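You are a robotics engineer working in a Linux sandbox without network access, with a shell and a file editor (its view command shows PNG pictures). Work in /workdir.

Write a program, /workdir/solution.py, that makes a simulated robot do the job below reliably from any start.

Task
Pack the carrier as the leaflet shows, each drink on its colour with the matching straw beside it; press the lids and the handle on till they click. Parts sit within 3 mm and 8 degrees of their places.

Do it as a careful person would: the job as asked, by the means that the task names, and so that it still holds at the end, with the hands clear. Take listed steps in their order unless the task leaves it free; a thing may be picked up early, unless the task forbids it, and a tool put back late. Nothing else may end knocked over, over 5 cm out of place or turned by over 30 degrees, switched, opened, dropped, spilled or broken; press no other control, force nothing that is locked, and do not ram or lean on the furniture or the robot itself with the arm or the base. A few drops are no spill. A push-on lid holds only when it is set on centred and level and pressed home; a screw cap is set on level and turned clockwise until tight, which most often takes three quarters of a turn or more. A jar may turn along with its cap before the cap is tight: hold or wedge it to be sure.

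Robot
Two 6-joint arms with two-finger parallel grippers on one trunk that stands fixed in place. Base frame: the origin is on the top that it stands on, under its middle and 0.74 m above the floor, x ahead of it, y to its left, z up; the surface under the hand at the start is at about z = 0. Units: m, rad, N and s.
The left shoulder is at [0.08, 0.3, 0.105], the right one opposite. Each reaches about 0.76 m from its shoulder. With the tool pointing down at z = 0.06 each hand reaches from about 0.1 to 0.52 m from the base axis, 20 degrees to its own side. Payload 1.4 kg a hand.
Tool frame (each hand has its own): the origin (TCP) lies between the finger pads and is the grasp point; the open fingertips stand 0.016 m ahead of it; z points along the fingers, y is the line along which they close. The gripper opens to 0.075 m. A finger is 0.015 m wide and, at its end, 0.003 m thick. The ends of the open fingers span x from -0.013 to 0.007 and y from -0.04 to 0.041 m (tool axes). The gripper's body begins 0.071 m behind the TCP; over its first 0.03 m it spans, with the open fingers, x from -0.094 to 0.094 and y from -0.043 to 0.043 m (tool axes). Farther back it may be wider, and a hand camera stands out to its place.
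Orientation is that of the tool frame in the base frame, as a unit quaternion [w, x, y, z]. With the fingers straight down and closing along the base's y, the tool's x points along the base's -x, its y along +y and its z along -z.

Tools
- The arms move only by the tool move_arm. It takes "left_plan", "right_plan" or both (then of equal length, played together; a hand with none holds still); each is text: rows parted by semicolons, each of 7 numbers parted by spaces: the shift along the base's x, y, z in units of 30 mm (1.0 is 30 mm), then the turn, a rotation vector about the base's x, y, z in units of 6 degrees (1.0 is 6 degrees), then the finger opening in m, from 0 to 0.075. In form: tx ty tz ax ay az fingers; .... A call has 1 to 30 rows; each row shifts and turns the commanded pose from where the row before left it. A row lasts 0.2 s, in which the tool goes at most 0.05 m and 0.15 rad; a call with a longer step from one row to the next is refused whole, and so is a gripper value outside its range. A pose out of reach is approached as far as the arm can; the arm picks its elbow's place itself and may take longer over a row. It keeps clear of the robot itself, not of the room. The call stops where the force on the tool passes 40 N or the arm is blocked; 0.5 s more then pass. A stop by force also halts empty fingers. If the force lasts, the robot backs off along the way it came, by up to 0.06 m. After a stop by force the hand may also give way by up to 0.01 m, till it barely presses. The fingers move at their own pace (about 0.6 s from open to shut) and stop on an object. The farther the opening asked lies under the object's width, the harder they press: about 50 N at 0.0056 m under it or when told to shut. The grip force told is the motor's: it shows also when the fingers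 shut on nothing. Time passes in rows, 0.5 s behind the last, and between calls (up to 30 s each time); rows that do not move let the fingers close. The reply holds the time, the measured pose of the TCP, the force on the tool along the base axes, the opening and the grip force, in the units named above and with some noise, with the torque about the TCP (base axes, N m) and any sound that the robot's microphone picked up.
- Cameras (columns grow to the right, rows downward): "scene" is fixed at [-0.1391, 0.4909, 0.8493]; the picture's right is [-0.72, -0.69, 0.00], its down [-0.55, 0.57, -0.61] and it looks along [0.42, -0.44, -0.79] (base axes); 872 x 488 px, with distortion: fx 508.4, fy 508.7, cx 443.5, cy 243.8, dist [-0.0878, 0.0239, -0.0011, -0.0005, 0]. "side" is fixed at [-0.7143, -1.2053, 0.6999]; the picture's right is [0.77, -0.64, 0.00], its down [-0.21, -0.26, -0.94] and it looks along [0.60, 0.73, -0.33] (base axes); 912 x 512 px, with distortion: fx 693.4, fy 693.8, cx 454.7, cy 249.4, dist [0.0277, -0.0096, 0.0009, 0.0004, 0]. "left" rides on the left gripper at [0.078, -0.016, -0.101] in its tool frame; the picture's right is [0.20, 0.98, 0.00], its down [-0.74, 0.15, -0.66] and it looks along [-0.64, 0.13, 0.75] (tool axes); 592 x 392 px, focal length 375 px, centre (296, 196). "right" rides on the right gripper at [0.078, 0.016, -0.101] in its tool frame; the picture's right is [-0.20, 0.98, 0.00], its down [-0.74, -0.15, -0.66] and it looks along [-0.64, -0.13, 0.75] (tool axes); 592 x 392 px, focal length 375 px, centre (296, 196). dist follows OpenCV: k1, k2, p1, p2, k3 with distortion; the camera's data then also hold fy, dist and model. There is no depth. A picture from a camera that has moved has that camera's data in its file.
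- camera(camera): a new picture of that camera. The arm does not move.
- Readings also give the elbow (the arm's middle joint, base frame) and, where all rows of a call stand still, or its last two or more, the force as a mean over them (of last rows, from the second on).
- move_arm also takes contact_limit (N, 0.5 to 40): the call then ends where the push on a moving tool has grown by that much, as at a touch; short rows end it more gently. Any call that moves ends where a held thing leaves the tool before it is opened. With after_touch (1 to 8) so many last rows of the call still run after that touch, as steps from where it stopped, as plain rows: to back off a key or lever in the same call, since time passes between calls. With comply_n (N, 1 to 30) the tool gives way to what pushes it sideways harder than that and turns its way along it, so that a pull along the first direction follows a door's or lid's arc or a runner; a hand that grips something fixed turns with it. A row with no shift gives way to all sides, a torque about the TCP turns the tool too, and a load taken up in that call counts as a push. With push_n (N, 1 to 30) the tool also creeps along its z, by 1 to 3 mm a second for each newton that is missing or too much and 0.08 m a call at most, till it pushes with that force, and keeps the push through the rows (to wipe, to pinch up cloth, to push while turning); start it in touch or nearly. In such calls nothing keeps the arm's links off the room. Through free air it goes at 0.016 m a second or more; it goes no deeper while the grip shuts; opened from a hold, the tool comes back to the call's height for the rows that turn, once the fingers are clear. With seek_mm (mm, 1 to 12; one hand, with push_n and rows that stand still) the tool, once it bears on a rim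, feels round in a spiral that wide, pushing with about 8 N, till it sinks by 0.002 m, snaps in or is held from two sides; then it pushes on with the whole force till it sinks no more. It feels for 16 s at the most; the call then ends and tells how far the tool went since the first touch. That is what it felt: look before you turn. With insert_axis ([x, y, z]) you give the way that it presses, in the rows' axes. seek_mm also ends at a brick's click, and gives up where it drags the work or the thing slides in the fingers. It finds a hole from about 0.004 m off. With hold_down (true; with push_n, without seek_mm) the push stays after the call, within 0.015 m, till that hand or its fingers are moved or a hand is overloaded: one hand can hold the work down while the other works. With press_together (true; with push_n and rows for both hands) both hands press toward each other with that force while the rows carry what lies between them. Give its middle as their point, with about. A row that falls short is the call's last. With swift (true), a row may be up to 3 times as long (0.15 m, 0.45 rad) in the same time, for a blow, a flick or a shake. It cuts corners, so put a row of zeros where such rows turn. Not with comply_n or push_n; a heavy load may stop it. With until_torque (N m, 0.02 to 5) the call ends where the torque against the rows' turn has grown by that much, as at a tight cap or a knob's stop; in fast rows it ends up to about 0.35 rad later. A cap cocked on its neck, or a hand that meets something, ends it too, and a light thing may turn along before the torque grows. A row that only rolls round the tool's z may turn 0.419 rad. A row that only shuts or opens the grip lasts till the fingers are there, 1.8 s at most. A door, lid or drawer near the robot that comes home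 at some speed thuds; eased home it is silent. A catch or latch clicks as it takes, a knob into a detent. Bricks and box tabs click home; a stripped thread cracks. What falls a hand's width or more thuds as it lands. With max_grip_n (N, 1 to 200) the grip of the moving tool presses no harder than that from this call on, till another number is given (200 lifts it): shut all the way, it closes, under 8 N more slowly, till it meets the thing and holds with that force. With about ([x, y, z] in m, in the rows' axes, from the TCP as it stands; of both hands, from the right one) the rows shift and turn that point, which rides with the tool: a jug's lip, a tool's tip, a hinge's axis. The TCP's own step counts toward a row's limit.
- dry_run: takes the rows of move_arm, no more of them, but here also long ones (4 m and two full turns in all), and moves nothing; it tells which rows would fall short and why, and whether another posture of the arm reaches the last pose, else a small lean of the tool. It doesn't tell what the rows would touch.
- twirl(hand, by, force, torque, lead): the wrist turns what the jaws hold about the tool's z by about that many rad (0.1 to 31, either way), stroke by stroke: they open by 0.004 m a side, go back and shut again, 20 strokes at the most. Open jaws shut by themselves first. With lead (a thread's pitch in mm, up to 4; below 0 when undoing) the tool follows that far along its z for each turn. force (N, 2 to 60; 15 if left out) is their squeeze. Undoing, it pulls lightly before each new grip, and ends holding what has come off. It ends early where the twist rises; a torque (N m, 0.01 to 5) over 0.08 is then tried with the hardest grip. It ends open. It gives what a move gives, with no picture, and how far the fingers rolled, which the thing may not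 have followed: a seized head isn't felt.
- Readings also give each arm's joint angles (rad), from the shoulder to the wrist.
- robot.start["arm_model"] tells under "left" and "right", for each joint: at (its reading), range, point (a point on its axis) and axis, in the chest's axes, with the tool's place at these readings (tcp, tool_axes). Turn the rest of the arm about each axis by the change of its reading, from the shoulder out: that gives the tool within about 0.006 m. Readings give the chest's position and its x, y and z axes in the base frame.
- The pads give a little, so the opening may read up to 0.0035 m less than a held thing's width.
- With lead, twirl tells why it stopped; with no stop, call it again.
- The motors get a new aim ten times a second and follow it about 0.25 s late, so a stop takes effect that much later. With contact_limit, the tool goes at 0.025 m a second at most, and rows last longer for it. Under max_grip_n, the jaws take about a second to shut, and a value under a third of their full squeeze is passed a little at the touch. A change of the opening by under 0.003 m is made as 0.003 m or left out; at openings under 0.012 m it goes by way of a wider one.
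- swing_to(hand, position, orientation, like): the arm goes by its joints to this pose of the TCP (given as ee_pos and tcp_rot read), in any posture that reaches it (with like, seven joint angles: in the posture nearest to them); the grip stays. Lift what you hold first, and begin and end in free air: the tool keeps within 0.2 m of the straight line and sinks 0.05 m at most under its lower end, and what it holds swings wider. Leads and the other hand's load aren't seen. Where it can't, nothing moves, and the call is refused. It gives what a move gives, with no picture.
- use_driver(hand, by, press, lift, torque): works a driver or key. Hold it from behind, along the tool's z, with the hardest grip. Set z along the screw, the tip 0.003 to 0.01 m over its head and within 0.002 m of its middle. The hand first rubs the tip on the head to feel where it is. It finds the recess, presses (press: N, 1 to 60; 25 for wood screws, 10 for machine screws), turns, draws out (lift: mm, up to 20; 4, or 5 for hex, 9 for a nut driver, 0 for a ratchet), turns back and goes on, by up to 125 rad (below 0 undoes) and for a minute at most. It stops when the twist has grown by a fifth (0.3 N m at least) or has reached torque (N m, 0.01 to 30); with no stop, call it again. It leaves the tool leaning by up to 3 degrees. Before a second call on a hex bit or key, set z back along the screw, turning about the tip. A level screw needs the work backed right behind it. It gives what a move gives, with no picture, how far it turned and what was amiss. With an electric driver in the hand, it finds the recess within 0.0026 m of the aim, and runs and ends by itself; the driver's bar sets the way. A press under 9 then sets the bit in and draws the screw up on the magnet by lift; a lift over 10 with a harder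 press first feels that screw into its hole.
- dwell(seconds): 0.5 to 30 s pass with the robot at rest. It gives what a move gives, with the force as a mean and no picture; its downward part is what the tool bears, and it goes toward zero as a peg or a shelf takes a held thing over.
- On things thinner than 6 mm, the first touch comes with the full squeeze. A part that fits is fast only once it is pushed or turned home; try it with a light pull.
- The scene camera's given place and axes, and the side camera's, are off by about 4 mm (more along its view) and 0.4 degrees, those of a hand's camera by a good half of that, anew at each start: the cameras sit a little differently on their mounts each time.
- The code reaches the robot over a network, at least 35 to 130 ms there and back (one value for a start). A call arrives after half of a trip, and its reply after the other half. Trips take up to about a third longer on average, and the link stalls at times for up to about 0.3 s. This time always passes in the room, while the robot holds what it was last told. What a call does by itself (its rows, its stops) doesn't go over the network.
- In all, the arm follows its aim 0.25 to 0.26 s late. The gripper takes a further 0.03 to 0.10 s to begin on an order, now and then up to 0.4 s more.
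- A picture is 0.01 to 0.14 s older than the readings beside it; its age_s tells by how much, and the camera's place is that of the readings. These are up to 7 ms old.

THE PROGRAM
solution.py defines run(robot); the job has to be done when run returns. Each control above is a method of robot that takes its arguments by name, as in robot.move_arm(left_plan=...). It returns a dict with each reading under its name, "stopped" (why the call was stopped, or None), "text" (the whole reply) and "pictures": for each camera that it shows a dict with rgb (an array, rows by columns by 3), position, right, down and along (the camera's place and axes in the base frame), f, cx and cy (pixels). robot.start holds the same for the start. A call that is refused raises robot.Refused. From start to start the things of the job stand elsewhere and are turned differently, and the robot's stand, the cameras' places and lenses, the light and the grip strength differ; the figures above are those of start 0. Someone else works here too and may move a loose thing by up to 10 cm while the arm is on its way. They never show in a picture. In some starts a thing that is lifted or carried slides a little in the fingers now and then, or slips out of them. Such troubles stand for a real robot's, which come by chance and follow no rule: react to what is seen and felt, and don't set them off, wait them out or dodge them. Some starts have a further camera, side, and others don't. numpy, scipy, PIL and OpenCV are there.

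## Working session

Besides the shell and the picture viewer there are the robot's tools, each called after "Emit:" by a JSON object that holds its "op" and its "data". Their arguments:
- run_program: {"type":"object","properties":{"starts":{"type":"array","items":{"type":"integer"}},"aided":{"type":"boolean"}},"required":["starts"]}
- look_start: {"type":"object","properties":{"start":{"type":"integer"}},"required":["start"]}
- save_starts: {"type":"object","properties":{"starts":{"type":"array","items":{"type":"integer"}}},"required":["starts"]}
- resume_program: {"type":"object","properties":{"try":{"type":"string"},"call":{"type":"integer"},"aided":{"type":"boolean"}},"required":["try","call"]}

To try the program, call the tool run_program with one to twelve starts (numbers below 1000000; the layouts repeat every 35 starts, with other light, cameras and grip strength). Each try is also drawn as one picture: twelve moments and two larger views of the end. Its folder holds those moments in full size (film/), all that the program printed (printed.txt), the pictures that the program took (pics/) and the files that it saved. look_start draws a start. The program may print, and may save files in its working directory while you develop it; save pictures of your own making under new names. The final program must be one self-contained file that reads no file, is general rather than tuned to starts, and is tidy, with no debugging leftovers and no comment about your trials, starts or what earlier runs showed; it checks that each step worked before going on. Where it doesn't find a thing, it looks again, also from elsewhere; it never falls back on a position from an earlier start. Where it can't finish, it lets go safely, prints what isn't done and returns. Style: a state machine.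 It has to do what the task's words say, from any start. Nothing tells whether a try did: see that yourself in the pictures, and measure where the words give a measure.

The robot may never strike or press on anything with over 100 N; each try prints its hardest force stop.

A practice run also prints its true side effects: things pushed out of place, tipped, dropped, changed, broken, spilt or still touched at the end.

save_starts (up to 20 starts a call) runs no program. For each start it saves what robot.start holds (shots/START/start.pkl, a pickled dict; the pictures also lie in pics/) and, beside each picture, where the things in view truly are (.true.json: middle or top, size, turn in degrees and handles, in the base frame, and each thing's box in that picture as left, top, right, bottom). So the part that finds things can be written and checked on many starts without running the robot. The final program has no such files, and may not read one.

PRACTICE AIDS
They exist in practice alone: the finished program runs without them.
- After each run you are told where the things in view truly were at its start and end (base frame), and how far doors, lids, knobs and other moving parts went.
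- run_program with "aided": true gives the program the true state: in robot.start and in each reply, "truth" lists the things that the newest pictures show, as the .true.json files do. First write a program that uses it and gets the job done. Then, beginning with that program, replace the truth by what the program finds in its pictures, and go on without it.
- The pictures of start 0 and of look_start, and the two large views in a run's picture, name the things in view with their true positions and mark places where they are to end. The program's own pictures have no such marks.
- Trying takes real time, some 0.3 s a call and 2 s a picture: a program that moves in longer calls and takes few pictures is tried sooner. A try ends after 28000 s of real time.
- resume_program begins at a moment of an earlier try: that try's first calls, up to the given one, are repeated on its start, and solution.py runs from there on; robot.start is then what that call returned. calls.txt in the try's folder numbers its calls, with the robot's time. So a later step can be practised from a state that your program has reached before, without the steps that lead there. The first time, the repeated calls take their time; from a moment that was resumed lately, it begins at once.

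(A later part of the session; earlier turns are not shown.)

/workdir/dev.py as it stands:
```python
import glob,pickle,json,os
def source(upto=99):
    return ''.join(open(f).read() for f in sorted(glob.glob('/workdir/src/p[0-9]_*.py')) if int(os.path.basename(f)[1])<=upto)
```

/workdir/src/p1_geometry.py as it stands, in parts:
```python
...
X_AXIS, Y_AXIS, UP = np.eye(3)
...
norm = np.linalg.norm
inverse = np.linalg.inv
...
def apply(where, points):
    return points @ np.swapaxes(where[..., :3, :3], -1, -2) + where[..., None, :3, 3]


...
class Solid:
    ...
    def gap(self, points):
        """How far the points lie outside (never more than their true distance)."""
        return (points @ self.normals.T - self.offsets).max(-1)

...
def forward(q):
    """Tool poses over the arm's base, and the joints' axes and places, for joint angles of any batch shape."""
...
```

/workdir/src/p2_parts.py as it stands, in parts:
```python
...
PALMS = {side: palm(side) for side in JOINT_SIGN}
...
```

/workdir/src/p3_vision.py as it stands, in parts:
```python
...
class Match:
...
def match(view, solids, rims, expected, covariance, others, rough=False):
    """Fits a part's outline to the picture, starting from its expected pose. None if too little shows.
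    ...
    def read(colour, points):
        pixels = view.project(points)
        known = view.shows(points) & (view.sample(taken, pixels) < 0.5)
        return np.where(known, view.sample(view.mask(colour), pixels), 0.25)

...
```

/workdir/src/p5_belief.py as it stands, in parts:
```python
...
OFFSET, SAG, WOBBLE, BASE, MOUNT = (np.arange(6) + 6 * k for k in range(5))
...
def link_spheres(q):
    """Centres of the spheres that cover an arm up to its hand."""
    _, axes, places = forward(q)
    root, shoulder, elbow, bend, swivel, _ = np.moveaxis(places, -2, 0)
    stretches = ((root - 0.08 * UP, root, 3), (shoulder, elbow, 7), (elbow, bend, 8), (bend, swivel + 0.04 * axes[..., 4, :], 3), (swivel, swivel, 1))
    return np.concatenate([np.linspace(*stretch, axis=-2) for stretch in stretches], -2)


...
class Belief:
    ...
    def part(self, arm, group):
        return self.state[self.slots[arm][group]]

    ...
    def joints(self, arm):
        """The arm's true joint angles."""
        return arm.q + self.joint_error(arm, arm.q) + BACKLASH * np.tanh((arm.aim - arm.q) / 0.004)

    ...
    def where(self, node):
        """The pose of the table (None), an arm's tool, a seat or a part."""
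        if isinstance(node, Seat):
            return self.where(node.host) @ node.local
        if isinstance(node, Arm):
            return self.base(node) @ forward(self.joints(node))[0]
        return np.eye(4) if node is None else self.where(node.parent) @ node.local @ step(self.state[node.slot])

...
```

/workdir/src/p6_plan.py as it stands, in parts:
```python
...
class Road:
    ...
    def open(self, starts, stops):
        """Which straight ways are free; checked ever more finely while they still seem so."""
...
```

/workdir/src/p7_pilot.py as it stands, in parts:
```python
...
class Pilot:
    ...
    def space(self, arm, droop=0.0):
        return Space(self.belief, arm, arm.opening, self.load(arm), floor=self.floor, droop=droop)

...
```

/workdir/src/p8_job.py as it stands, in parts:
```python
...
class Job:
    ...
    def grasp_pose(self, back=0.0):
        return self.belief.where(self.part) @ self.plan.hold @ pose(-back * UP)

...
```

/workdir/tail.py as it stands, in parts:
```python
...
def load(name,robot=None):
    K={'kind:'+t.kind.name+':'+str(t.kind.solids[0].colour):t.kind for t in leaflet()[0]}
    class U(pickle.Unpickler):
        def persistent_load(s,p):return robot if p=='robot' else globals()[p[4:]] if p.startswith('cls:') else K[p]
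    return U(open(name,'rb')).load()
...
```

```bash
cd /workdir && cat src/p6_plan.py
```

```text
# ---------------------------------------------------------------- planning

LEAFLET_FOOT, LEAFLET_LEAN, BACK_WALL = 0.515, 30 * DEG, 0.70
TALLEST = 0.16
STRAIGHTEST_ELBOW = 0.44
JOINT_WEIGHTS = np.array([0.35, 0.35, 0.35, 0.2, 0.2, 0.12])
BACK_OFF, JAW_ROOM = 0.06, 0.02
HOVER = 0.014       # over a seat's rim at the end of a carry
PARKED = {"left": np.array([55, -20, 95, 45, 0, 0]) * DEG, "right": np.array([-55, -20, 95, 45, 0, 0]) * DEG}


def room_gap(points):
    """Distance from the leaflet, which leans behind the work, and from the wall."""
    x, z = points[..., 0], points[..., 2]
    return np.minimum((LEAFLET_FOOT - x) * np.cos(LEAFLET_LEAN) + z * np.sin(LEAFLET_LEAN), BACK_WALL - x)


def spheres(centres, radii):
    """Points on the skin of spheres."""
    ways = unit(BALL.skin[::3])
    return (centres[:, None] + np.reshape(radii, (-1, 1, 1)) * ways).reshape(-1, 3)


class Space:
    """What one arm has to keep clear of, as things stand; an arm that is ignored counts as parked.
    On its ways it also keeps over `floor`, and leaves room for the held part to droop."""

    def __init__(self, belief, arm, opening, held=None, ignore=(), floor=0.0, droop=0.0, ground=TRAY * MM):
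        self.belief, self.arm, self.floor = belief, arm, floor
        self.base = belief.base(arm)
        self.limits = arm.limits + belief.part(arm, OFFSET)
        self.limits[0, 2] = STRAIGHTEST_ELBOW
        self.bodies = hand_bodies(arm.side, opening)
        self.held = None if held is None else inverse(belief.where(arm)) @ belief.where(held)
        self.max_tilt = held.kind.max_tilt if held else np.pi
        if held:
            self.bodies += [(solid, self.held) for solid in held.kind.solids]
            self.bodies += [(held.kind.solids[0], self.held @ pose(-droop * UP))] * (droop > 0)
        corners = [apply(local, solid.corners[::len(solid.corners) // 30 + 1]) for solid, local in self.bodies]
        self.corners = np.vstack(corners)
        self.table = np.repeat([0.02 if solid in PALMS[arm.side] else ground for solid, _ in self.bodies], [len(part) for part in corners])
        large = [spheres(np.linspace((0, 0, 0), (0, 0, 0.6), 25), 0.04), spheres(np.linspace(arm.base - 0.08 * UP, arm.base + 0.04 * UP, 4), 0.063)]
        small = [apply(where, solid.skin) for solid, where in belief.empty_stands]
        for thing in belief.known():
            if thing is not held and thing.parent is not arm:
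                solids = thing.kind.stand * thing.in_stand if thing in ignore else thing.solids
                small += [apply(belief.where(thing), solid.skin) for solid in solids]
        for other in belief.arms:
            if other is not arm:
                q = PARKED[other.side] if other in ignore else belief.joints(other)
                large.append(spheres(apply(belief.base(other), link_spheres(q)), LINK_RADII + 0.02))
                large += [apply(belief.base(other) @ forward(q)[0] @ where, solid.skin + 0.02 * unit(solid.skin - solid.middle))
                          for solid, where in hand_bodies(other.side, other.opening)]
        small, large = np.vstack([np.zeros((1, 3)), *small]), np.vstack(large)
        points = np.vstack([small[thinned(small, 7 * MM)], large[thinned(large, 20 * MM)]])
        self.obstacles = cKDTree(points[points[:, 2] > 0.012])

    def joints(self, tools):
        return backward(inverse(self.base) @ tools)

    def tools(self, q):
        return self.base @ forward(q)[0]

    def play(self, q):
        """Distance from the nearest joint limit; negative out of reach."""
        return np.nan_to_num(np.minimum(q - self.limits[0], self.limits[1] - q).min(-1), nan=-1.0)

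    def height(self, q):
        """The height of the lowest point of the hand and its load."""
        return apply(self.tools(q), self.corners)[..., 2].min(-1)

    def clearance(self, q, far=0.025):
        """Distance from the nearest obstacle, up to `far`, for a list of postures."""
        if len(q) > 200:
            return np.concatenate([self.clearance(q[k:k + 200], far) for k in range(0, len(q), 200)])
        tools, links = self.tools(q), apply(self.base, link_spheres(q))[:, 7:]
        gaps = self.obstacles.query(links, distance_upper_bound=LINK_RADII.max() + far)[0]
        result = (np.minimum(np.minimum(gaps, room_gap(links)), links[..., 2]) - LINK_RADII[7:]).min(1, initial=far)
        corners = apply(tools, self.corners)
        result = np.minimum(result, np.minimum(corners[..., 2] - self.table, room_gap(corners)).min(1))
        for solid, local in self.bodies:
            where = tools @ local
            middles = cKDTree(apply(where, solid.middle[None])[:, 0])
            pairs = middles.sparse_distance_matrix(self.obstacles, solid.radius + far, output_type="ndarray")
            rows = pairs["i"]
            points = np.einsum("ni,nij->nj", self.obstacles.data[pairs["j"]] - where[rows, :3, 3], where[rows, :3, :3])
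            near = (np.abs(points - solid.middle) < np.ptp(solid.corners, axis=0) / 2 + far).all(1)
            np.minimum.at(result, rows[near], solid.gap(points[near]))
        return result

    def effort(self, tools, least=2.5 * MM):
        """The cost of passing through poses (..., stage, 4, 4); infinite where one is out of reach or too tight."""
        q = self.joints(tools)
        play = self.play(q).min(-1)
        usable = play > 0.05
        gap = np.full(play.shape, -1.0)
        if usable.any():
            gap[usable] = self.clearance(q[usable].reshape(-1, 6), 0.016).reshape(usable.sum(), -1).min(1)
        strain = np.nan_to_num(0.3 * q[..., 0, 4] ** 2 + 0.08 * q[..., 0, 5] ** 2 + 2 * (0.9 - q[..., 2].min(-1)).clip(0) ** 2)
        return np.where(gap > least, 3 * (1 - gap / 0.016).clip(0) ** 2 + 2 * (1 - play / 0.2).clip(0) ** 2 + strain, np.inf)

    def levelled(self, q):
        """The postures, changed where need be so that a part that is held upright isn't tilted too far."""
        if self.held is None or (self.belief.where(self.arm) @ self.held)[2, 2] < np.cos(self.max_tilt + 20 * DEG):
            return q
        parts = self.tools(q) @ self.held
        excess = (np.arccos(parts[:, 2, 2].clip(-1, 1)) - 0.6 * self.max_tilt).clip(0)
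        parts[:, :3, :3] = pose(turn=unit(np.cross(parts[:, :3, 2], UP)) * excess[:, None])[:, :3, :3] @ parts[:, :3, :3]
        return self.joints(parts @ inverse(self.held))

    def route(self, start, goal):
        """Via points from one posture to another, with as wide a margin as can be found; None if there is no way."""
        if self.play(goal) < 0 or self.clearance(goal[None])[0] < 0:
            return None
        for margin, rounds in ((0.022, 4), (0.014, 5), (0.008, 8)):
            via = Road(self, np.array([start, goal]), margin).search(rounds)
            if via is not None:
                return via
        return None

    def viewpoints(self, targets, weights, distances, shuns=None):
        """Postures from which the camera sees much of the weighted target points, best first."""
        count, weights = 12000, weights / weights.sum()
        aims = targets[RANDOM.choice(len(targets), count, p=weights)]
        height, bearing = RANDOM.uniform(20 * DEG, 88 * DEG, count), RANDOM.uniform(0, 2 * np.pi, count)
        along = -np.c_[np.cos(height) * np.cos(bearing), np.cos(height) * np.sin(bearing), np.sin(height)]
        right = unit(np.cross(along, RANDOM.normal(size=(count, 3))))
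        cameras = frame(right, np.cross(along, right), along, aims - along * RANDOM.uniform(*distances, (count, 1))) @ about(X_AXIS, -12 * DEG)
        q = self.joints(cameras @ inverse(self.arm.mount))
        usable = np.nonzero((self.play(q) > 0.1) & (np.abs(q[:, 4]) < 1.0) & (np.abs(q[:, 0]) < 1.7))[0]
        usable = usable[self.height(q[usable]) > self.floor + 0.02][:600]
        if not len(usable):
            return []
        usable = usable[self.clearance(q[usable]) > 0.024]
        q, cameras = q[usable], cameras[usable]
        seen = apply(inverse(cameras), targets)
        across, down = np.moveaxis(seen[..., :2] / seen[..., 2:].clip(0.01), -1, 0)
        framed = (np.abs(across) < 0.7) & (down > -0.45) & ((down < -0.17) | (np.abs(across) < 0.2) & (down < 0.3))
        framed &= norm(seen, axis=2) < 1.3 * distances[1]
        worth = 1 / (1 + norm((q - self.belief.joints(self.arm)) * JOINT_WEIGHTS, axis=1))
        if shuns is not None:
            worth *= 0.3 + norm(np.cross(unit(targets.mean(0) - cameras[:, :3, 3]), shuns), axis=1) ** 2
        best = np.argsort(-(framed @ weights) * worth)[:25]
        bodies = self.belief.bodies([self.arm])
        shown = np.array([(framed[k] & ~hidden(targets + 0.02 * unit(cameras[k, :3, 3] - targets), bodies, 0.0, eye=cameras[k, :3, 3])) @ weights
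                          for k in best])
        return [(shown[k] * worth[best[k]], q[best[k]]) for k in np.argsort(-shown * worth[best]) if shown[k] > 0]


def joint_distance(a, b):
    return norm((a - b) * JOINT_WEIGHTS, axis=-1)


class Road:
    """The search for a way between two postures: a tree grows from each end, mostly upward, until the two can be joined.
    The margin shrinks near an end that is itself tighter."""

    def __init__(self, space, ends, margin):
        self.space, self.ends, self.margin = space, ends, margin
        self.end_tools, self.end_gaps, self.end_heights = space.tools(ends), space.clearance(ends), space.height(ends)
        self.least_upright = -1.0
        if space.held is not None:
            tilt = np.arccos((self.end_tools @ space.held)[:, 2, 2].clip(-1, 1)).max()
            self.least_upright = np.cos(min(np.pi, max(space.max_tilt, tilt + 3 * DEG)))

    def free(self, q):
        tools = self.space.tools(q)
        away = norm(tools[:, None, :3, 3] - self.end_tools[:, :3, 3], axis=2) + 0.05 * norm(q[:, None] - self.ends, axis=2)
        needed = np.minimum(self.margin, (self.end_gaps - 2 * MM + 5 * self.margin * away).min(1))
        upright = self.space.held is None or (tools @ self.space.held)[:, 2, 2] >= self.least_upright
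        high = self.space.height(q) >= np.minimum(self.space.floor, (self.end_heights - 3 * MM + 0.4 * away).min(1))
        return upright & high & (self.space.clearance(q, self.margin) >= needed)

    def open(self, starts, stops):
        """Which straight ways are free; checked ever more finely while they still seem so."""
        result, pieces = np.ones(len(starts), bool), joint_distance(starts, stops) / 0.009
        for count in 2 ** np.arange(1, 9):
            rows = np.nonzero(result & (pieces > count / 2))[0]
            if len(rows):
                q = starts[rows, None] + (np.arange(1, count, 2) / count)[:, None] * (stops - starts)[rows, None]
                result[rows] = self.free(q.reshape(-1, 6)).reshape(len(rows), -1).all(1)
        return result

    def grow(self, paths, aim):
        """Adds paths that go one step farther than those there are."""
        parents = [paths[k] for k in RANDOM.integers(len(paths), size=150) * (RANDOM.random(150) < 0.8)]
        tips = np.array([path[-1] for path in parents])
        size, lift, share = RANDOM.random((3, len(tips), 1))
        q = tips + size * (RANDOM.normal(size=tips.shape) * 0.03 / JOINT_WEIGHTS - 0.6 * lift * np.eye(6)[1] + share ** 3 * (aim - tips))
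        q = self.space.levelled(q)
        rows = np.nonzero(self.space.play(q) > min(0.04, self.space.play(self.ends).min()))[0]
        rows = rows[self.free(q[rows])][:40] if len(rows) else rows
        paths += [np.vstack([parents[k], q[k]]) for k in rows[self.open(tips[rows], q[rows])]]

    def search(self, rounds):
        trees, tried = [[end[None]] for end in self.ends], np.zeros((1, 1), bool)
        for _ in range(rounds):
            out, back = (np.array([path[-1] for path in paths]) for paths in trees)
            costs = [np.array([(joint_distance(path[1:], path[:-1]) + 0.02).sum() for path in paths]) for paths in trees]
            totals = np.add.outer(*costs) + joint_distance(out[:, None], back)
            tried = np.pad(tried, [(0, len(out) - tried.shape[0]), (0, len(back) - tried.shape[1])])
            order = np.argsort(totals, axis=None)
            order = order[~tried.flat[order]]
            order = order[np.unique((np.linspace(0, 1, 120) ** 2 * (len(order) - 1)).astype(int))] if len(order) else order
            for first in range(0, len(order), 15):
                a, b = np.unravel_index(order[first:first + 15], totals.shape)
                tried[a, b] = True
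                for k in np.nonzero(self.open(out[a], back[b]))[0]:
                    return self.shortened(np.vstack([trees[0][a[k]], trees[1][b[k]][::-1]]))
            for paths, aim in zip(trees, self.ends[::-1]):
                self.grow(paths, aim)
        return None

    def shortened(self, path):
        """The via points that can't be left out."""
        via, here = [], 0
        while here < len(path) - 1:
            ahead = path[here + 2:]
            here += 1 + np.nonzero(np.r_[True, self.open(np.broadcast_to(path[here], ahead.shape), ahead)])[0][-1]
            via.append(path[here])
        return np.array(via)


def holds(kind, shallow):
    """All ways to hold a part: (tool pose in the part, grip, cost). Shallow ones keep the fingertips off the table under a fallen part."""
    result = []
    signs, backs = (1,) if kind.round else (1, -1), (0, 5, 8, 11, 13.5) if shallow else (0,)
    for grip, sign, angle, back in itertools.product(kind.grips, signs, np.arange(-180, 180, 7.5) * DEG, backs):
        y = sign * grip.axis
        z = -UP if abs(y[2]) < 0.5 else X_AXIS
        tool = frame(np.cross(y, z), y, z, np.multiply(grip.point, MM)) @ about(Y_AXIS, -angle) @ pose(-back * MM * UP)
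        gaps = (solid.gap(apply(inverse(tool @ where), kind.skin)).min() for solid, where in hand_bodies("left", jaw_room(grip)))
        if tool[2, 2] < 0.2 and min(gaps) > 0.5 * MM:
            lean = np.arccos(-tool[2, 2])
            result.append((tool, grip, grip.cost + 0.4 * back + (lean / kind.easy_lean) ** 2 * (2 if tool[2, 0] > 0 else 1)))
    return result


def jaw_room(grip):
    """The opening with which the fingers go round a part."""
    return min(OPEN, grip.width * MM + JAW_ROOM)


def spins(kind):
    return about(UP, np.arange(0, 360, 15 if kind.round else 180) * DEG)


def lift_height(thing):
    return 0.02 + thing.kind.droop + (thing.kind.depth if thing.kind.stand or isinstance(thing.parent, Thing) else 0.005)


def pick_stages(tools, lift):
    """The poses that a hand passes through to take a part at the tool poses given."""
    return np.stack([tools, tools @ pose(-BACK_OFF * UP), tools @ pose(-BACK_OFF / 2 * UP), pose(lift * UP) @ tools], -3)


@dataclass
class Plan:
    """Who takes a part, how (the tool's pose in the part's frame) and where to. With no grip, the shut fingers only press on it."""
    arm: Arm
    hold: np.ndarray
    grip: Grip
    goal: Seat

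    @property
    def opening(self):
        return jaw_room(self.grip) if self.grip else 0.0


def best_push(belief, thing, seat, whim=0.0):
    """The most upright way to set the shut fingertips on top of a part; None if there is none."""
    tip, near, far = np.array(FINGER_CUTS[0][:3]) * MM
    leans = np.arange(-40, 41, 5) * DEG
    edges = np.outer(np.where(leans > 0, near, far), X_AXIS) + tip * UP
    tools = pose(thing.kind.crown * UP) @ about(UP, np.arange(0, 360, 10) * DEG)[:, None] @ about(Y_AXIS, np.pi - leans) @ pose(-edges)
    stages = pose(np.outer([0, BACK_OFF / 2], UP)) @ (belief.where(thing) @ tools)[:, :, None]
    costs = np.array([Space(belief, arm, 0.0, ignore=[thing, *belief.arms]).effort(stages) for arm in belief.arms])
    costs += (leans / (20 * DEG)) ** 2 + whim * RANDOM.random(costs.shape)
    k, *tool = np.unravel_index(costs.argmin(), costs.shape)
    return Plan(belief.arms[k], tools[tuple(tool)], None, seat) if np.isfinite(costs.min()) else None


def free_spots(belief, thing):
    """Poses in which a part could stand on a tray, among the places that other parts have left."""
    places = np.array([other.home.local[:3, 3] for other in belief.things if other.home and not other.kind.stand]).reshape(-1, 3)
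    first, second = np.nonzero(np.triu(norm(places[:, None] - places, axis=2) < 0.14))
    places = (places[first] + places[second]) / 2
    if not len(places):
        return np.zeros((0, 4, 4))
    turns = about(UP, np.arange(0, 180, 180 if thing.kind.round else 15) * DEG)
    spots = (pose(places[thinned(places, 0.02)])[:, None] @ turns).reshape(-1, 4, 4)
    on_tray = cKDTree(places[:, :2]).query(apply(spots, thing.kind.foot)[..., :2])[0].max(1) < 0.034
    others = Space(belief, belief.arms[0], OPEN, ignore=[thing, *belief.arms]).obstacles
    return spots[on_tray & (others.query(apply(spots, thing.kind.skin))[0].min(1) > 0.02)]


def best_plan(belief, thing, seat, whim=0.0):
    """The best way to bring a part to its seat, or to a spot from which a better grip can; None if there is none.
    `whim` varies the choice."""
    kind = thing.kind
    choices = [(arm, *hold) for arm in belief.arms for hold in holds(kind, belief.lies(thing))]
    tools, dislike = (np.array([choice[column] for choice in choices]) for column in (1, 3))
    dislike = dislike + whim * RANDOM.random(len(choices))

    def efforts(poses, wanted, lift, room, ground=TRAY * MM):
        result = np.full((len(choices), len(poses)), np.inf)
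        for arm, grip in itertools.product(belief.arms, kind.grips):
            rows = wanted & [choice[0] is arm and choice[2] is grip for choice in choices]
            if rows.any():
                space = Space(belief, arm, min(OPEN, grip.width * MM + room), ignore=[thing, *belief.arms], ground=ground)
                result[rows] = space.effort(pick_stages(poses @ tools[rows, None], lift))
        return result

    everyone = np.ones(len(choices), bool)
    turns = spins(kind) if kind.round else np.eye(4)[None]
    lowest = apply(belief.where(thing), kind.skin)[:, 2].min()
    picks = efforts(belief.where(thing) @ turns, everyone, lift_height(thing), JAW_ROOM, lowest.clip(-TRAY * MM, TRAY * MM))
    takes = dislike + picks.min(1)
    puts = efforts(belief.where(seat) @ spins(kind), everyone, kind.depth + kind.droop + HOVER, JAW_ROOM / 2).min(1)
    totals, goals = (takes + puts)[:, None], [seat]
    detour, pardon = (30, 0) if kind.stand else (1.5, 0.7)     # a part that needs a stand is set down only if it must be
    spots = free_spots(belief, thing) if totals.min() > detour + 1 and thing.parent is None else []
    if len(spots):
        relays = efforts((spots[:, None] @ spins(kind)).reshape(-1, 4, 4), np.isfinite(takes) | np.isfinite(puts), lift_height(thing), JAW_ROOM)
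        relays = relays.reshape(len(choices), len(spots), -1).min(2)
        totals = np.c_[totals, detour + (takes - pardon * dislike)[:, None] + relays + ((dislike + puts)[:, None] + relays).min(0)]
        goals += [Seat(None, spot, FLAT_DEPTH) for spot in spots]
    if not np.isfinite(totals).any():
        return None
    row, column = np.unravel_index(totals.argmin(), totals.shape)
    return Plan(choices[row][0], turns[picks[row].argmin()] @ tools[row], choices[row][2], goals[column])
```

```bash
cd /workdir && cat rp.py; cat > an58.py <<'E'
from rp import *
np.set_printoptions(precision=3,suppress=True,linewidth=200)
C=pickle.load(open('runs/021_start60/calls.pkl','rb'))
for c in C:
    if 250<c['n']<266 or c['n']>295: print(c['n'],c['side'],c['rows'],c['state'],'q',c['q'],'aim',c['aim'],'tcp',forward(c['q'])[0][:3,3],'op',c['op'])
d=load([f for f in sorted(glob.glob('runs/021_start60/st/*RECOVER.pkl'))][1]);j=d['job'];a=j.arm;print(a.limits, a.base, j.belief.part(a,OFFSET))
print(j.belief.where(a)); print(j.grasp_pose()); print(j.pilot.space(a).joints(j.grasp_pose()))
E
sed -i '1a import glob' an58.py; OMP_NUM_THREADS=1 timeout 200 python an58.py; grep -l "robot's body" runs/*/log.txt
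```

```text
# replay a run's looks with the current vision code.  python rp.py run [v] ; import for helpers
from dev import source
import glob,sys,os
exec(source(9));exec(open('devlib.py').read());exec(open('tail.py').read())
def events(run):
    E=[]
    for f in sorted(glob.glob(f'runs/{run}/st/*.pkl')):
        nm=os.path.basename(f)
        if nm.startswith('look') or nm.split('_')[1][:-4] in('LIFT','RELEASE'):
            d=load(f);d['name']=nm;E.append(d)
    return sorted(E,key=lambda d:(d['n'],'state' in d))
def replay(run,upto=10**9):
    E=events(run);j0=E[0]['job'];arms=j0.arms;things,tasks=leaflet();b=Belief(arms,things);N={t.name:t for t in things}
    for d in E:
        j=d['job']
        for a,o in zip(arms,j.arms):a.q,a.aim,a.opening=o.q.copy(),o.aim.copy(),o.opening
        part=task=None
        if j.part is not None and j.part.local is not None:
            part=N[j.part.name];task=next(t for t in tasks if t.name==j.task.name)
            if part.kind is LID:
                c=[t for t in b.known() if t.kind is LID];part=min(c,key=lambda t:norm(b.where(t)[:3,3]-j.belief.where(j.part)[:3,3])) if c else None
            task.part=part
        if 'state' in d:
            arm=arms[j.arms.index(j.arm)]
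            if part is None or part.local is None:continue
            if d['state']=='LIFT':b.take(part,arm,j.plan.grip);b.leave_stand(part)
            else:b.give(part,task.host,task.local)
            continue
        arm=next(a for a in arms if a.side==d['side']);arm.shoot=lambda:d['pic'];b.heed=[part,b.carrier]
        if b.looks>=upto:return
        v=b.look(arm);yield d,b,arm,v,part,task
def true_pose(x):return pose(x['centre'][:2]+[x['foot_top_z'][0]],[0,0,x['yaw']*DEG])
if __name__=='__main__':
    run=sys.argv[1];V=len(sys.argv)>2
    if V:trace_absorb()
    os.makedirs(f'runs/rp/ov',exist_ok=True);U=[];M={};errs={}
    for d,b,arm,v,part,task in replay(run):
        cv2.imwrite('runs/rp/ov/%03d.jpg'%b.looks,overlay(b,arm,v),[1,92]);U.append(sum(t.local is None for t in b.things))
        for t in b.known():
            if t.missing:M.setdefault(t.name,[]).append(b.looks)
        o=''
        if part is not None and part.local is not None and isinstance(part.parent,Arm) and norm((inverse(b.where(task.host)@task.local)@b.where(part))[:2,3])<.02:
            x,y=nearest(b,part,d['truth']),nearest(b,task.host,d['truth'])
            if x[0] and y[0]:e=(x[1]-y[1])*1000;errs.setdefault(part.kind.name,[]).append(np.r_[e,np.degrees(np.arccos(b.where(part)[2,2]))-x[0]['tilt'],b.looks]);o=e
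        if V:print('look',b.looks,arm.side,part and part.name,o,[t.name for t in b.known() if t.missing])
    print(run,'unknown',U[:U.index(0)+1] if 0 in U else U[:35],[t.name for t in b.things if t.local is None],'missing',M)
    for k,e in errs.items():e=np.array(e);print('  ',k,len(e),'mean',e.mean(0)[:4],'rms',np.sqrt((e**2).mean(0))[:4],'worst',e[norm(e[:,:2],axis=1).argmax()])
251 left 20 APPROACH q [ 0.953 -0.37   1.653  0.773  0.024  0.012] aim [ 0.958 -0.379  1.641  0.745  0.013  0.025] tcp [0.19  0.275 0.222] op 0.0515
252 right 1 APPROACH q [-0.962 -0.405  1.698  0.77  -0.014 -0.035] aim [-0.969 -0.397  1.69   0.729 -0.025 -0.036] tcp [ 0.183 -0.27   0.215] op 0.059
253 right 14 APPROACH q [-0.098 -0.587  2.207  1.047  0.056 -0.042] aim [-0.122 -0.601  2.198  1.068  0.067 -0.081] tcp [ 0.192 -0.011  0.034] op 0.059
254 right 3 APPROACH q [ 0.058 -0.442  2.315  0.991 -0.022  0.021] aim [ 0.032 -0.45   2.313  0.984 -0.034 -0.005] tcp [ 0.182  0.008 -0.02 ] op 0.059
256 right 8 APPROACH q [ 0.054 -0.385  2.399  0.855 -0.018  0.021] aim [ 0.025 -0.404  2.404  0.849 -0.011 -0.021] tcp [ 0.19   0.008 -0.049] op 0.059
259 right 8 APPROACH q [ 0.055 -0.384  2.422  0.841 -0.018  0.023] aim [ 0.054 -0.385  2.422  0.845 -0.017  0.023] tcp [ 0.187  0.008 -0.055] op 0.059
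261 right 1 RECOVER q [ 0.055 -0.384  2.422  0.84  -0.018  0.023] aim [ 0.055 -0.384  2.422  0.841 -0.018  0.023] tcp [ 0.187  0.008 -0.055] op 0.059
263 right 1 RECOVER q [ 0.055 -0.384  2.422  0.84  -0.018  0.023] aim [ 0.055 -0.384  2.422  0.84  -0.018  0.023] tcp [ 0.187  0.008 -0.055] op 0.059
265 right 1 RECOVER q [ 0.055 -0.384  2.422  0.84  -0.018  0.023] aim [ 0.055 -0.384  2.422  0.84  -0.018  0.023] tcp [ 0.187  0.008 -0.055] op 0.059
297 right 1 RECOVER q [ 0.054 -0.384  2.422  0.84  -0.018  0.023] aim [ 0.054 -0.384  2.422  0.84  -0.018  0.023] tcp [ 0.187  0.008 -0.056] op 0.059
298 right 8 FINISH q [-0.126 -0.667  2.203  0.913 -0.012 -0.248] aim [-0.134 -0.671  2.189  0.921 -0.003 -0.26 ] tcp [ 0.217 -0.04   0.064] op 0.059
299 right 13 FINISH q [-0.963 -0.383  1.682  0.749 -0.004 -0.047] aim [-0.969 -0.375  1.663  0.729 -0.006 -0.035] tcp [ 0.189 -0.276  0.219] op 0.059
[[-2.583 -1.536  0.035 -1.536 -1.536 -2.059]
 [ 3.019  2.059  3.054  1.536  1.536  2.059]] [ 0.06  -0.3    0.105] [-0.009  0.001  0.001  0.038  0.012  0.027]
[[-0.972  0.     0.235  0.247]
 [ 0.001  1.     0.003 -0.291]
 [-0.235  0.003 -0.972  0.047]
 [ 0.     0.     0.     1.   ]]
[[-0.966  0.     0.26   0.265]
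 [-0.001  1.    -0.004 -0.295]
 [-0.26  -0.004 -0.966  0.031]
 [ 0.     0.     0.     1.   ]]
[ 0.03  -0.311  2.448  0.756 -0.008  0.029]
runs/011_start7/log.txt
runs/012_start7/log.txt
runs/017_start33/log.txt
runs/020_start0/log.txt
runs/021_start60/log.txt
```

```bash
cd /workdir && for r in 011_start7 012_start7 017_start33 020_start0; do echo $r; grep -n -A2 "robot's body" runs/$r/log.txt | cut -c1-260 | head -8; done; grep -h "out of reach" runs/0{15,16,17,18,19,20,21}*/log.txt | sed 's/row [0-9]*//g; s/short by.*//' | sort | uniq -c; sed -n 1,80p src/p5_belief.py
```

```text
011_start7
1145:   TEXT None ["left hand out of reach, approached as far as the arm can: row 1 (row 1: the arm would meet the robot's body; short by 0.009 m and 0.035 rad)", 'stops so far: 1']
1146-   send 3 tcp [331.3 222.2 130.5] lag [   9.2   68.3  136.1  456.5 -103.9   -8.8] F [-14.7   2.3  26.6] op 17.2
1147:   TEXT None ["left hand out of reach, approached as far as the arm can: row 1 (row 1: the arm would meet the robot's body; short by 0.01 m and 0.035 rad)", 'stops so far: 1']
1148-   send 3 tcp [331.4 222.1 130.6] lag [   9.2   81.   159.   532.6 -119.3   -8.9] F [-15.1   2.9  26.5] op 17.2
1149:   TEXT None ["left hand out of reach, approached as far as the arm can: row 1 (row 1: the arm would meet the robot's body; short by 0.009 m and 0.035 rad)", 'stops so far: 1']
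1150-   send 3 tcp [331.4 222.1 130.5] lag [   9.3   94.4  181.1  609.9 -135.    -9.1] F [-15.1   2.   27.1] op 17.2
1151-   TEXT stopped in row 7 (left hand): the force on the tool passed its limit at 43 N (the readings are from after the stop); the commanded pose is now the measured one ['stops so far: 2, the hardest at 43 N', 'stopped in row 7 (left hand): the force on th
--
012_start7
689:   TEXT None ["left hand out of reach, approached as far as the arm can: row 2 (row 2: the arm would meet the robot's body; short by 0.003 m and 0.017 rad)"]
690-   send 3 tcp [296.7 279.2 117.8] lag [ 1.7  9.2  3.7  4.5 -3.2 -0.1] F [-1.1 -0.1  2.5] op 39.6
691-SETBACK the left arm fell short
017_start33
496:   TEXT None ["right hand out of reach, approached as far as the arm can: row 2 (row 2: the arm would meet the robot's body; short by 0.004 m and 0.017 rad)"]
497-SETBACK the right arm fell short
498-RECOVER call 207 t 333 lid of the blue drink right lean 22 grip (0, 0, 28)  op 58.7
--
508:   TEXT None ["right hand out of reach, approached as far as the arm can: row 2 (row 2: the arm would meet the robot's body; short by 0.004 m and 0.0 rad)"]
509-SETBACK the right arm fell short
510-RECOVER call 215 t 343 lid of the blue drink right lean 22 grip (0, 0, 28)  op 58.7
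--
020_start0
1350:   TEXT None ["left hand out of reach, approached as far as the arm can: row 12 (row 12: the arm would meet the robot's body; short by 0.008 m and 0.052 rad)"]
1351-SETBACK the left arm fell short
1352-RECOVER call 543 t 1043 bottle left lean -45 grip (0, 0, 76) SPOT op 38.0
--
1356:   TEXT None ["left hand out of reach, approached as far as the arm can: row 2 (row 2: the arm would meet the robot's body; short by 0.007 m and 0.0 rad)"]
1357-SETBACK the left arm fell short
1358-RECOVER call 549 t 1061 bottle left lean -45 grip (0, 0, 76) SPOT op 38.0
--
      2    TEXT None ["left hand out of reach, approached as far as the arm can:  (: the arm can't take that pose from this posture; 
      9    TEXT None ["left hand out of reach, approached as far as the arm can:  (: the arm would meet the robot's body; 
     23    TEXT None ["right hand out of reach, approached as far as the arm can:  (: the arm would meet the robot's body; 
# ---------------------------------------------------------------- what the robot believes

# For each arm the filter holds five groups of six numbers, given here as (mean, standard deviation).
OFFSET, SAG, WOBBLE, BASE, MOUNT = (np.arange(6) + 6 * k for k in range(5))
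ARM_PRIOR = np.hstack([[np.zeros(6), [15, 12, 15, 45, 35, 40]],                  # joint offsets, mrad
                       [[0, 0.7, 0, 5, 8.5, -4], [0, 0.4, 1.2, 2, 2, 3]],        # sag, mrad per N m
                       [np.zeros(6), [0.8, 0.8, 0.8, 1.5, 1.5, 1.5]],            # joint errors that change with posture, mrad
                       [[6, 0, -3, 0, -15, 0], [8, 4, 4, 10, 8, 0]],             # the arm's base, mm and mrad
                       [np.zeros(6), [1.2, 1.2, 3.2, 4, 4, 4]]]) / 1000          # the camera's mount, mm and mrad
BACKLASH = np.array([-3.5, -0.9, 0, -0.5, -1, -1.3]) / 1000
FLAT_DEPTH = 3 * MM
LINK_RADII = np.array([0.05] * 3 + [0.042] * 7 + [0.036] * 8 + [0.04] * 4)


@dataclass(eq=False)
class Seat:
    """A place for a part: its pose in a host (None for the table), and how far the part goes down into it."""
    host: object
    local: np.ndarray
    depth: float


@dataclass(eq=False)
class Thing:
    """A part. Its pose `local` is given in its parent: the table (None), an arm's tool or another part."""
    name: str
    kind: Kind
    slot: np.ndarray = None
    parent: object = None
    local: np.ndarray = None
    in_stand: bool = False
    seats: list = field(default_factory=list)    # where it may belong
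    home: Seat = None                            # where it was first taken from
    sightings: int = 0
    missing: bool = False
    dropped: bool = False
    seen_at: int = -1
    vain_looks: int = 0

    @property
    def found(self):
        return self.sightings >= 2 and not self.missing or isinstance(self.parent, Arm)

    @property
    def solids(self):
        return self.kind.solids + self.kind.stand * self.in_stand


def link_spheres(q):
    """Centres of the spheres that cover an arm up to its hand."""
    _, axes, places = forward(q)
    root, shoulder, elbow, bend, swivel, _ = np.moveaxis(places, -2, 0)
    stretches = ((root - 0.08 * UP, root, 3), (shoulder, elbow, 7), (elbow, bend, 8), (bend, swivel + 0.04 * axes[..., 4, :], 3), (swivel, swivel, 1))
    return np.concatenate([np.linspace(*stretch, axis=-2) for stretch in stretches], -2)


def hand_bodies(side, opening):
    """The hand's solids with their poses in the tool frame. Its own camera sees the first five."""
    slides = {sign: pose(sign * opening / 2 * Y_AXIS) for sign in FINGERS}
    return ([(solid, slides[sign]) for sign in FINGERS for solid in FINGERS[sign]] + [(solid, np.eye(4)) for solid in PALMS[side]]
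            + [(HEELS[sign], slides[sign]) for sign in HEELS])


def table_spread(where, shift_mm, turn_deg):
    """Covariance of a part's twist, from deviations along the table's axes."""
    to_part = adjoint(pose(turn=-twist_of(where)[3:]))
    return to_part @ spread(shift_mm, turn_deg) @ to_part.T


BALL = block((-36,) * 3, (36,) * 3, 35.9)
OPEN_FINGERS = Kind("fingers", [Solid(apply(where, solid.corners) / MM, "grey") for solid, where in hand_bodies("left", OPEN)[:4]])


class Belief:
    """An iterated Kalman filter over both arms' calibration and all parts' poses."""

    def __init__(self, arms, things):
        self.arms, self.things = arms, things
        self.carrier = next(thing for thing in things if thing.kind is CARRIER)
        self.slots = {arm: np.arange(30) + 30 * k for k, arm in enumerate(arms)}
```

```bash
cd /workdir && cat > an59.py <<'E'
from rp import *
import re
np.set_printoptions(precision=3,suppress=True,linewidth=200)
def gaps(q,side):
    T=forward(q)[0];L=link_spheres(q);o=[]
    base=np.linspace(-0.08*UP,0.04*UP,7)
    upper=np.linspace(L[3],L[9],25)
    for solid in PALMS[side][:2]:
        o+=[solid.gap(apply(inverse(T),base)).min(),solid.gap(apply(inverse(T),upper)).min()]
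    sw=L[-1];o+=[norm(upper-sw,axis=1).min()]
    return np.array(o)*1000
bad=[];allq=[]
for r in sorted(glob.glob('runs/0*/calls.pkl')):
    run=r.split('/')[1]
    try:C=pickle.load(open(r,'rb'));L=open(f'runs/{run}/log.txt').read().split('\n')
    except Exception:continue
    if int(run[:3])<13:continue
    ns=set()
    for i,l in enumerate(L):
        if "robot's body" in l:
            for m in L[i+1:i+4]:
                k=re.match(r'[A-Z_]+ call (\d+)',m)
                if k:ns.add(int(k[1]));break
    for c in C:
        if c['n'] in ns:bad.append((run,c['n'],c['side'],c['q'],gaps(c['q'],c['side'])))
        elif c['q'][2]>2.15:allq.append((run,c['n'],c['side'],c['q'],c['aim'],gaps(c['aim'],c['side'])))
for b in bad:
    if not(b[0]=='021_start60' and b[1]>263):print(*b)
G=np.array([a[-1] for a in allq])
for k in range(5):
    print('col',k)
    for i in np.argsort(G[:,k])[:6]:print('  ',*allq[i][:3],allq[i][4],G[i])
E
OMP_NUM_THREADS=1 timeout 500 python an59.py
```

```text
017_start33 207 right [ 0.005 -0.564  2.374  0.939  0.007  0.03 ] [144.15  135.349 157.536 154.375 200.774]
017_start33 215 right [ 0.008 -0.541  2.393  0.909  0.006  0.03 ] [145.323 135.991 157.908 154.211 198.965]
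017_start33 223 right [ 0.016 -0.541  2.393  0.915  0.002  0.028] [144.486 134.883 157.247 153.286 198.484]
020_start0 543 left [-0.614 -0.906  2.635  0.645  0.209 -0.281] [117.906 109.592 112.41  125.365 161.128]
020_start0 549 left [-0.709 -1.024  2.538  0.853  0.277 -0.347] [ 94.982 106.467 112.425 126.331 170.296]
020_start0 555 left [-0.702 -1.071  2.574  0.799  0.276 -0.349] [ 94.494 104.843 107.666 124.324 165.471]
020_start0 561 left [-0.691 -1.06   2.59   0.813  0.281 -0.387] [ 90.186  97.886 103.405 118.771 160.509]
020_start0 590 left [-0.126 -0.774  2.601  0.565 -0.236  0.133] [141.794 131.223 129.96  141.901 175.724]
020_start0 594 left [-0.117 -0.816  2.602  0.561 -0.262  0.161] [139.979 130.793 128.176 142.283 175.725]
020_start0 598 left [-0.106 -0.833  2.592  0.572 -0.272  0.166] [138.885 132.048 129.042 143.864 177.35 ]
020_start0 602 left [-0.088 -0.87   2.559  0.608 -0.282  0.187] [136.415 136.296 132.88  149.39  182.957]
020_start0 606 left [-0.072 -0.89   2.544  0.626 -0.293  0.199] [134.712 137.991 134.375 151.737 185.335]
021_start60 259 right [ 0.055 -0.384  2.422  0.841 -0.018  0.023] [154.851 140.472 165.906 157.11  197.662]
021_start60 261 right [ 0.055 -0.384  2.422  0.84  -0.018  0.023] [154.853 140.466 165.901 157.097 197.641]
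021_start60 263 right [ 0.055 -0.384  2.422  0.84  -0.018  0.023] [154.853 140.466 165.901 157.097 197.641]
col 0
   015_start16 415 left [-0.879 -1.199  2.624  0.927  0.174  1.19 ] [ 68.013  77.234  78.971  93.999 143.932]
   019_start38 339 left [-0.837 -0.947  2.481  1.174 -0.005  1.824] [ 72.087  70.875  87.755  91.847 161.435]
   017_start28 604 left [-0.102 -1.115  2.4    1.206 -0.472  1.469] [ 74.228  80.499  96.913 114.746 176.721]
   015_start11 391 left [ 1.207 -0.042  2.464  1.382 -0.793 -0.156] [ 76.181  59.428 112.556  94.853 152.42 ]
   019_start46 308 left [-0.585 -0.849  2.184  1.411 -0.075  0.89 ] [ 79.159  93.435 128.425 139.012 202.537]
   019_start35 49 left [-0.228 -0.664  2.247  1.321  0.257 -0.698] [ 81.328  85.314 124.334 132.866 198.079]
col 1
   015_start11 391 left [ 1.207 -0.042  2.464  1.382 -0.793 -0.156] [ 76.181  59.428 112.556  94.853 152.42 ]
   019_start38 339 left [-0.837 -0.947  2.481  1.174 -0.005  1.824] [ 72.087  70.875  87.755  91.847 161.435]
   019_start46 426 left [ 1.183 -0.044  2.474  1.389 -0.694 -0.888] [ 84.713  71.012 103.324  85.348 149.828]
   017_start34 513 left [ 1.246  0.105  2.455  1.405 -0.683 -0.588] [ 87.642  71.14  104.439  86.938 152.925]
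   015_start16 415 left [-0.879 -1.199  2.624  0.927  0.174  1.19 ] [ 68.013  77.234  78.971  93.999 143.932]
   017_start28 604 left [-0.102 -1.115  2.4    1.206 -0.472  1.469] [ 74.228  80.499  96.913 114.746 176.721]
col 2
   015_start16 415 left [-0.879 -1.199  2.624  0.927  0.174  1.19 ] [ 68.013  77.234  78.971  93.999 143.932]
   019_start38 339 left [-0.837 -0.947  2.481  1.174 -0.005  1.824] [ 72.087  70.875  87.755  91.847 161.435]
   017_start28 604 left [-0.102 -1.115  2.4    1.206 -0.472  1.469] [ 74.228  80.499  96.913 114.746 176.721]
   017_start26 481 left [-1.324 -0.864  2.775  0.274  0.423  1.577] [146.964 136.502  97.634 114.759 151.733]
   017_start28 562 left [ 1.152 -1.032  2.683  0.602 -1.292  0.73 ] [ 93.68  100.458 100.639 117.021 151.716]
   017_start26 482 left [-1.263 -0.756  2.775  0.291  0.438  1.484] [147.317 133.049 101.217 113.698 150.507]
col 3
   019_start46 426 left [ 1.183 -0.044  2.474  1.389 -0.694 -0.888] [ 84.713  71.012 103.324  85.348 149.828]
   017_start34 513 left [ 1.246  0.105  2.455  1.405 -0.683 -0.588] [ 87.642  71.14  104.439  86.938 152.925]
   019_start38 339 left [-0.837 -0.947  2.481  1.174 -0.005  1.824] [ 72.087  70.875  87.755  91.847 161.435]
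   015_start16 415 left [-0.879 -1.199  2.624  0.927  0.174  1.19 ] [ 68.013  77.234  78.971  93.999 143.932]
   015_start11 391 left [ 1.207 -0.042  2.464  1.382 -0.793 -0.156] [ 76.181  59.428 112.556  94.853 152.42 ]
   019_start47 319 left [-0.995 -0.405  2.548  0.965  0.28   1.82 ] [102.06   84.815 124.634 108.449 159.92 ]
col 4
   015_start16 415 left [-0.879 -1.199  2.624  0.927  0.174  1.19 ] [ 68.013  77.234  78.971  93.999 143.932]
   019_start46 426 left [ 1.183 -0.044  2.474  1.389 -0.694 -0.888] [ 84.713  71.012 103.324  85.348 149.828]
   017_start26 482 left [-1.263 -0.756  2.775  0.291  0.438  1.484] [147.317 133.049 101.217 113.698 150.507]
   017_start34 592 left [ 1.127 -0.316  2.488  1.31  -1.072 -1.059] [104.977  90.248 117.142 110.528 151.4  ]
   014_start1 572 left [-1.025 -0.825  2.716  0.485  0.454  1.232] [126.126 112.258 106.576 117.529 151.582]
   017_start28 562 left [ 1.152 -1.032  2.683  0.602 -1.292  0.73 ] [ 93.68  100.458 100.639 117.021 151.716]
```

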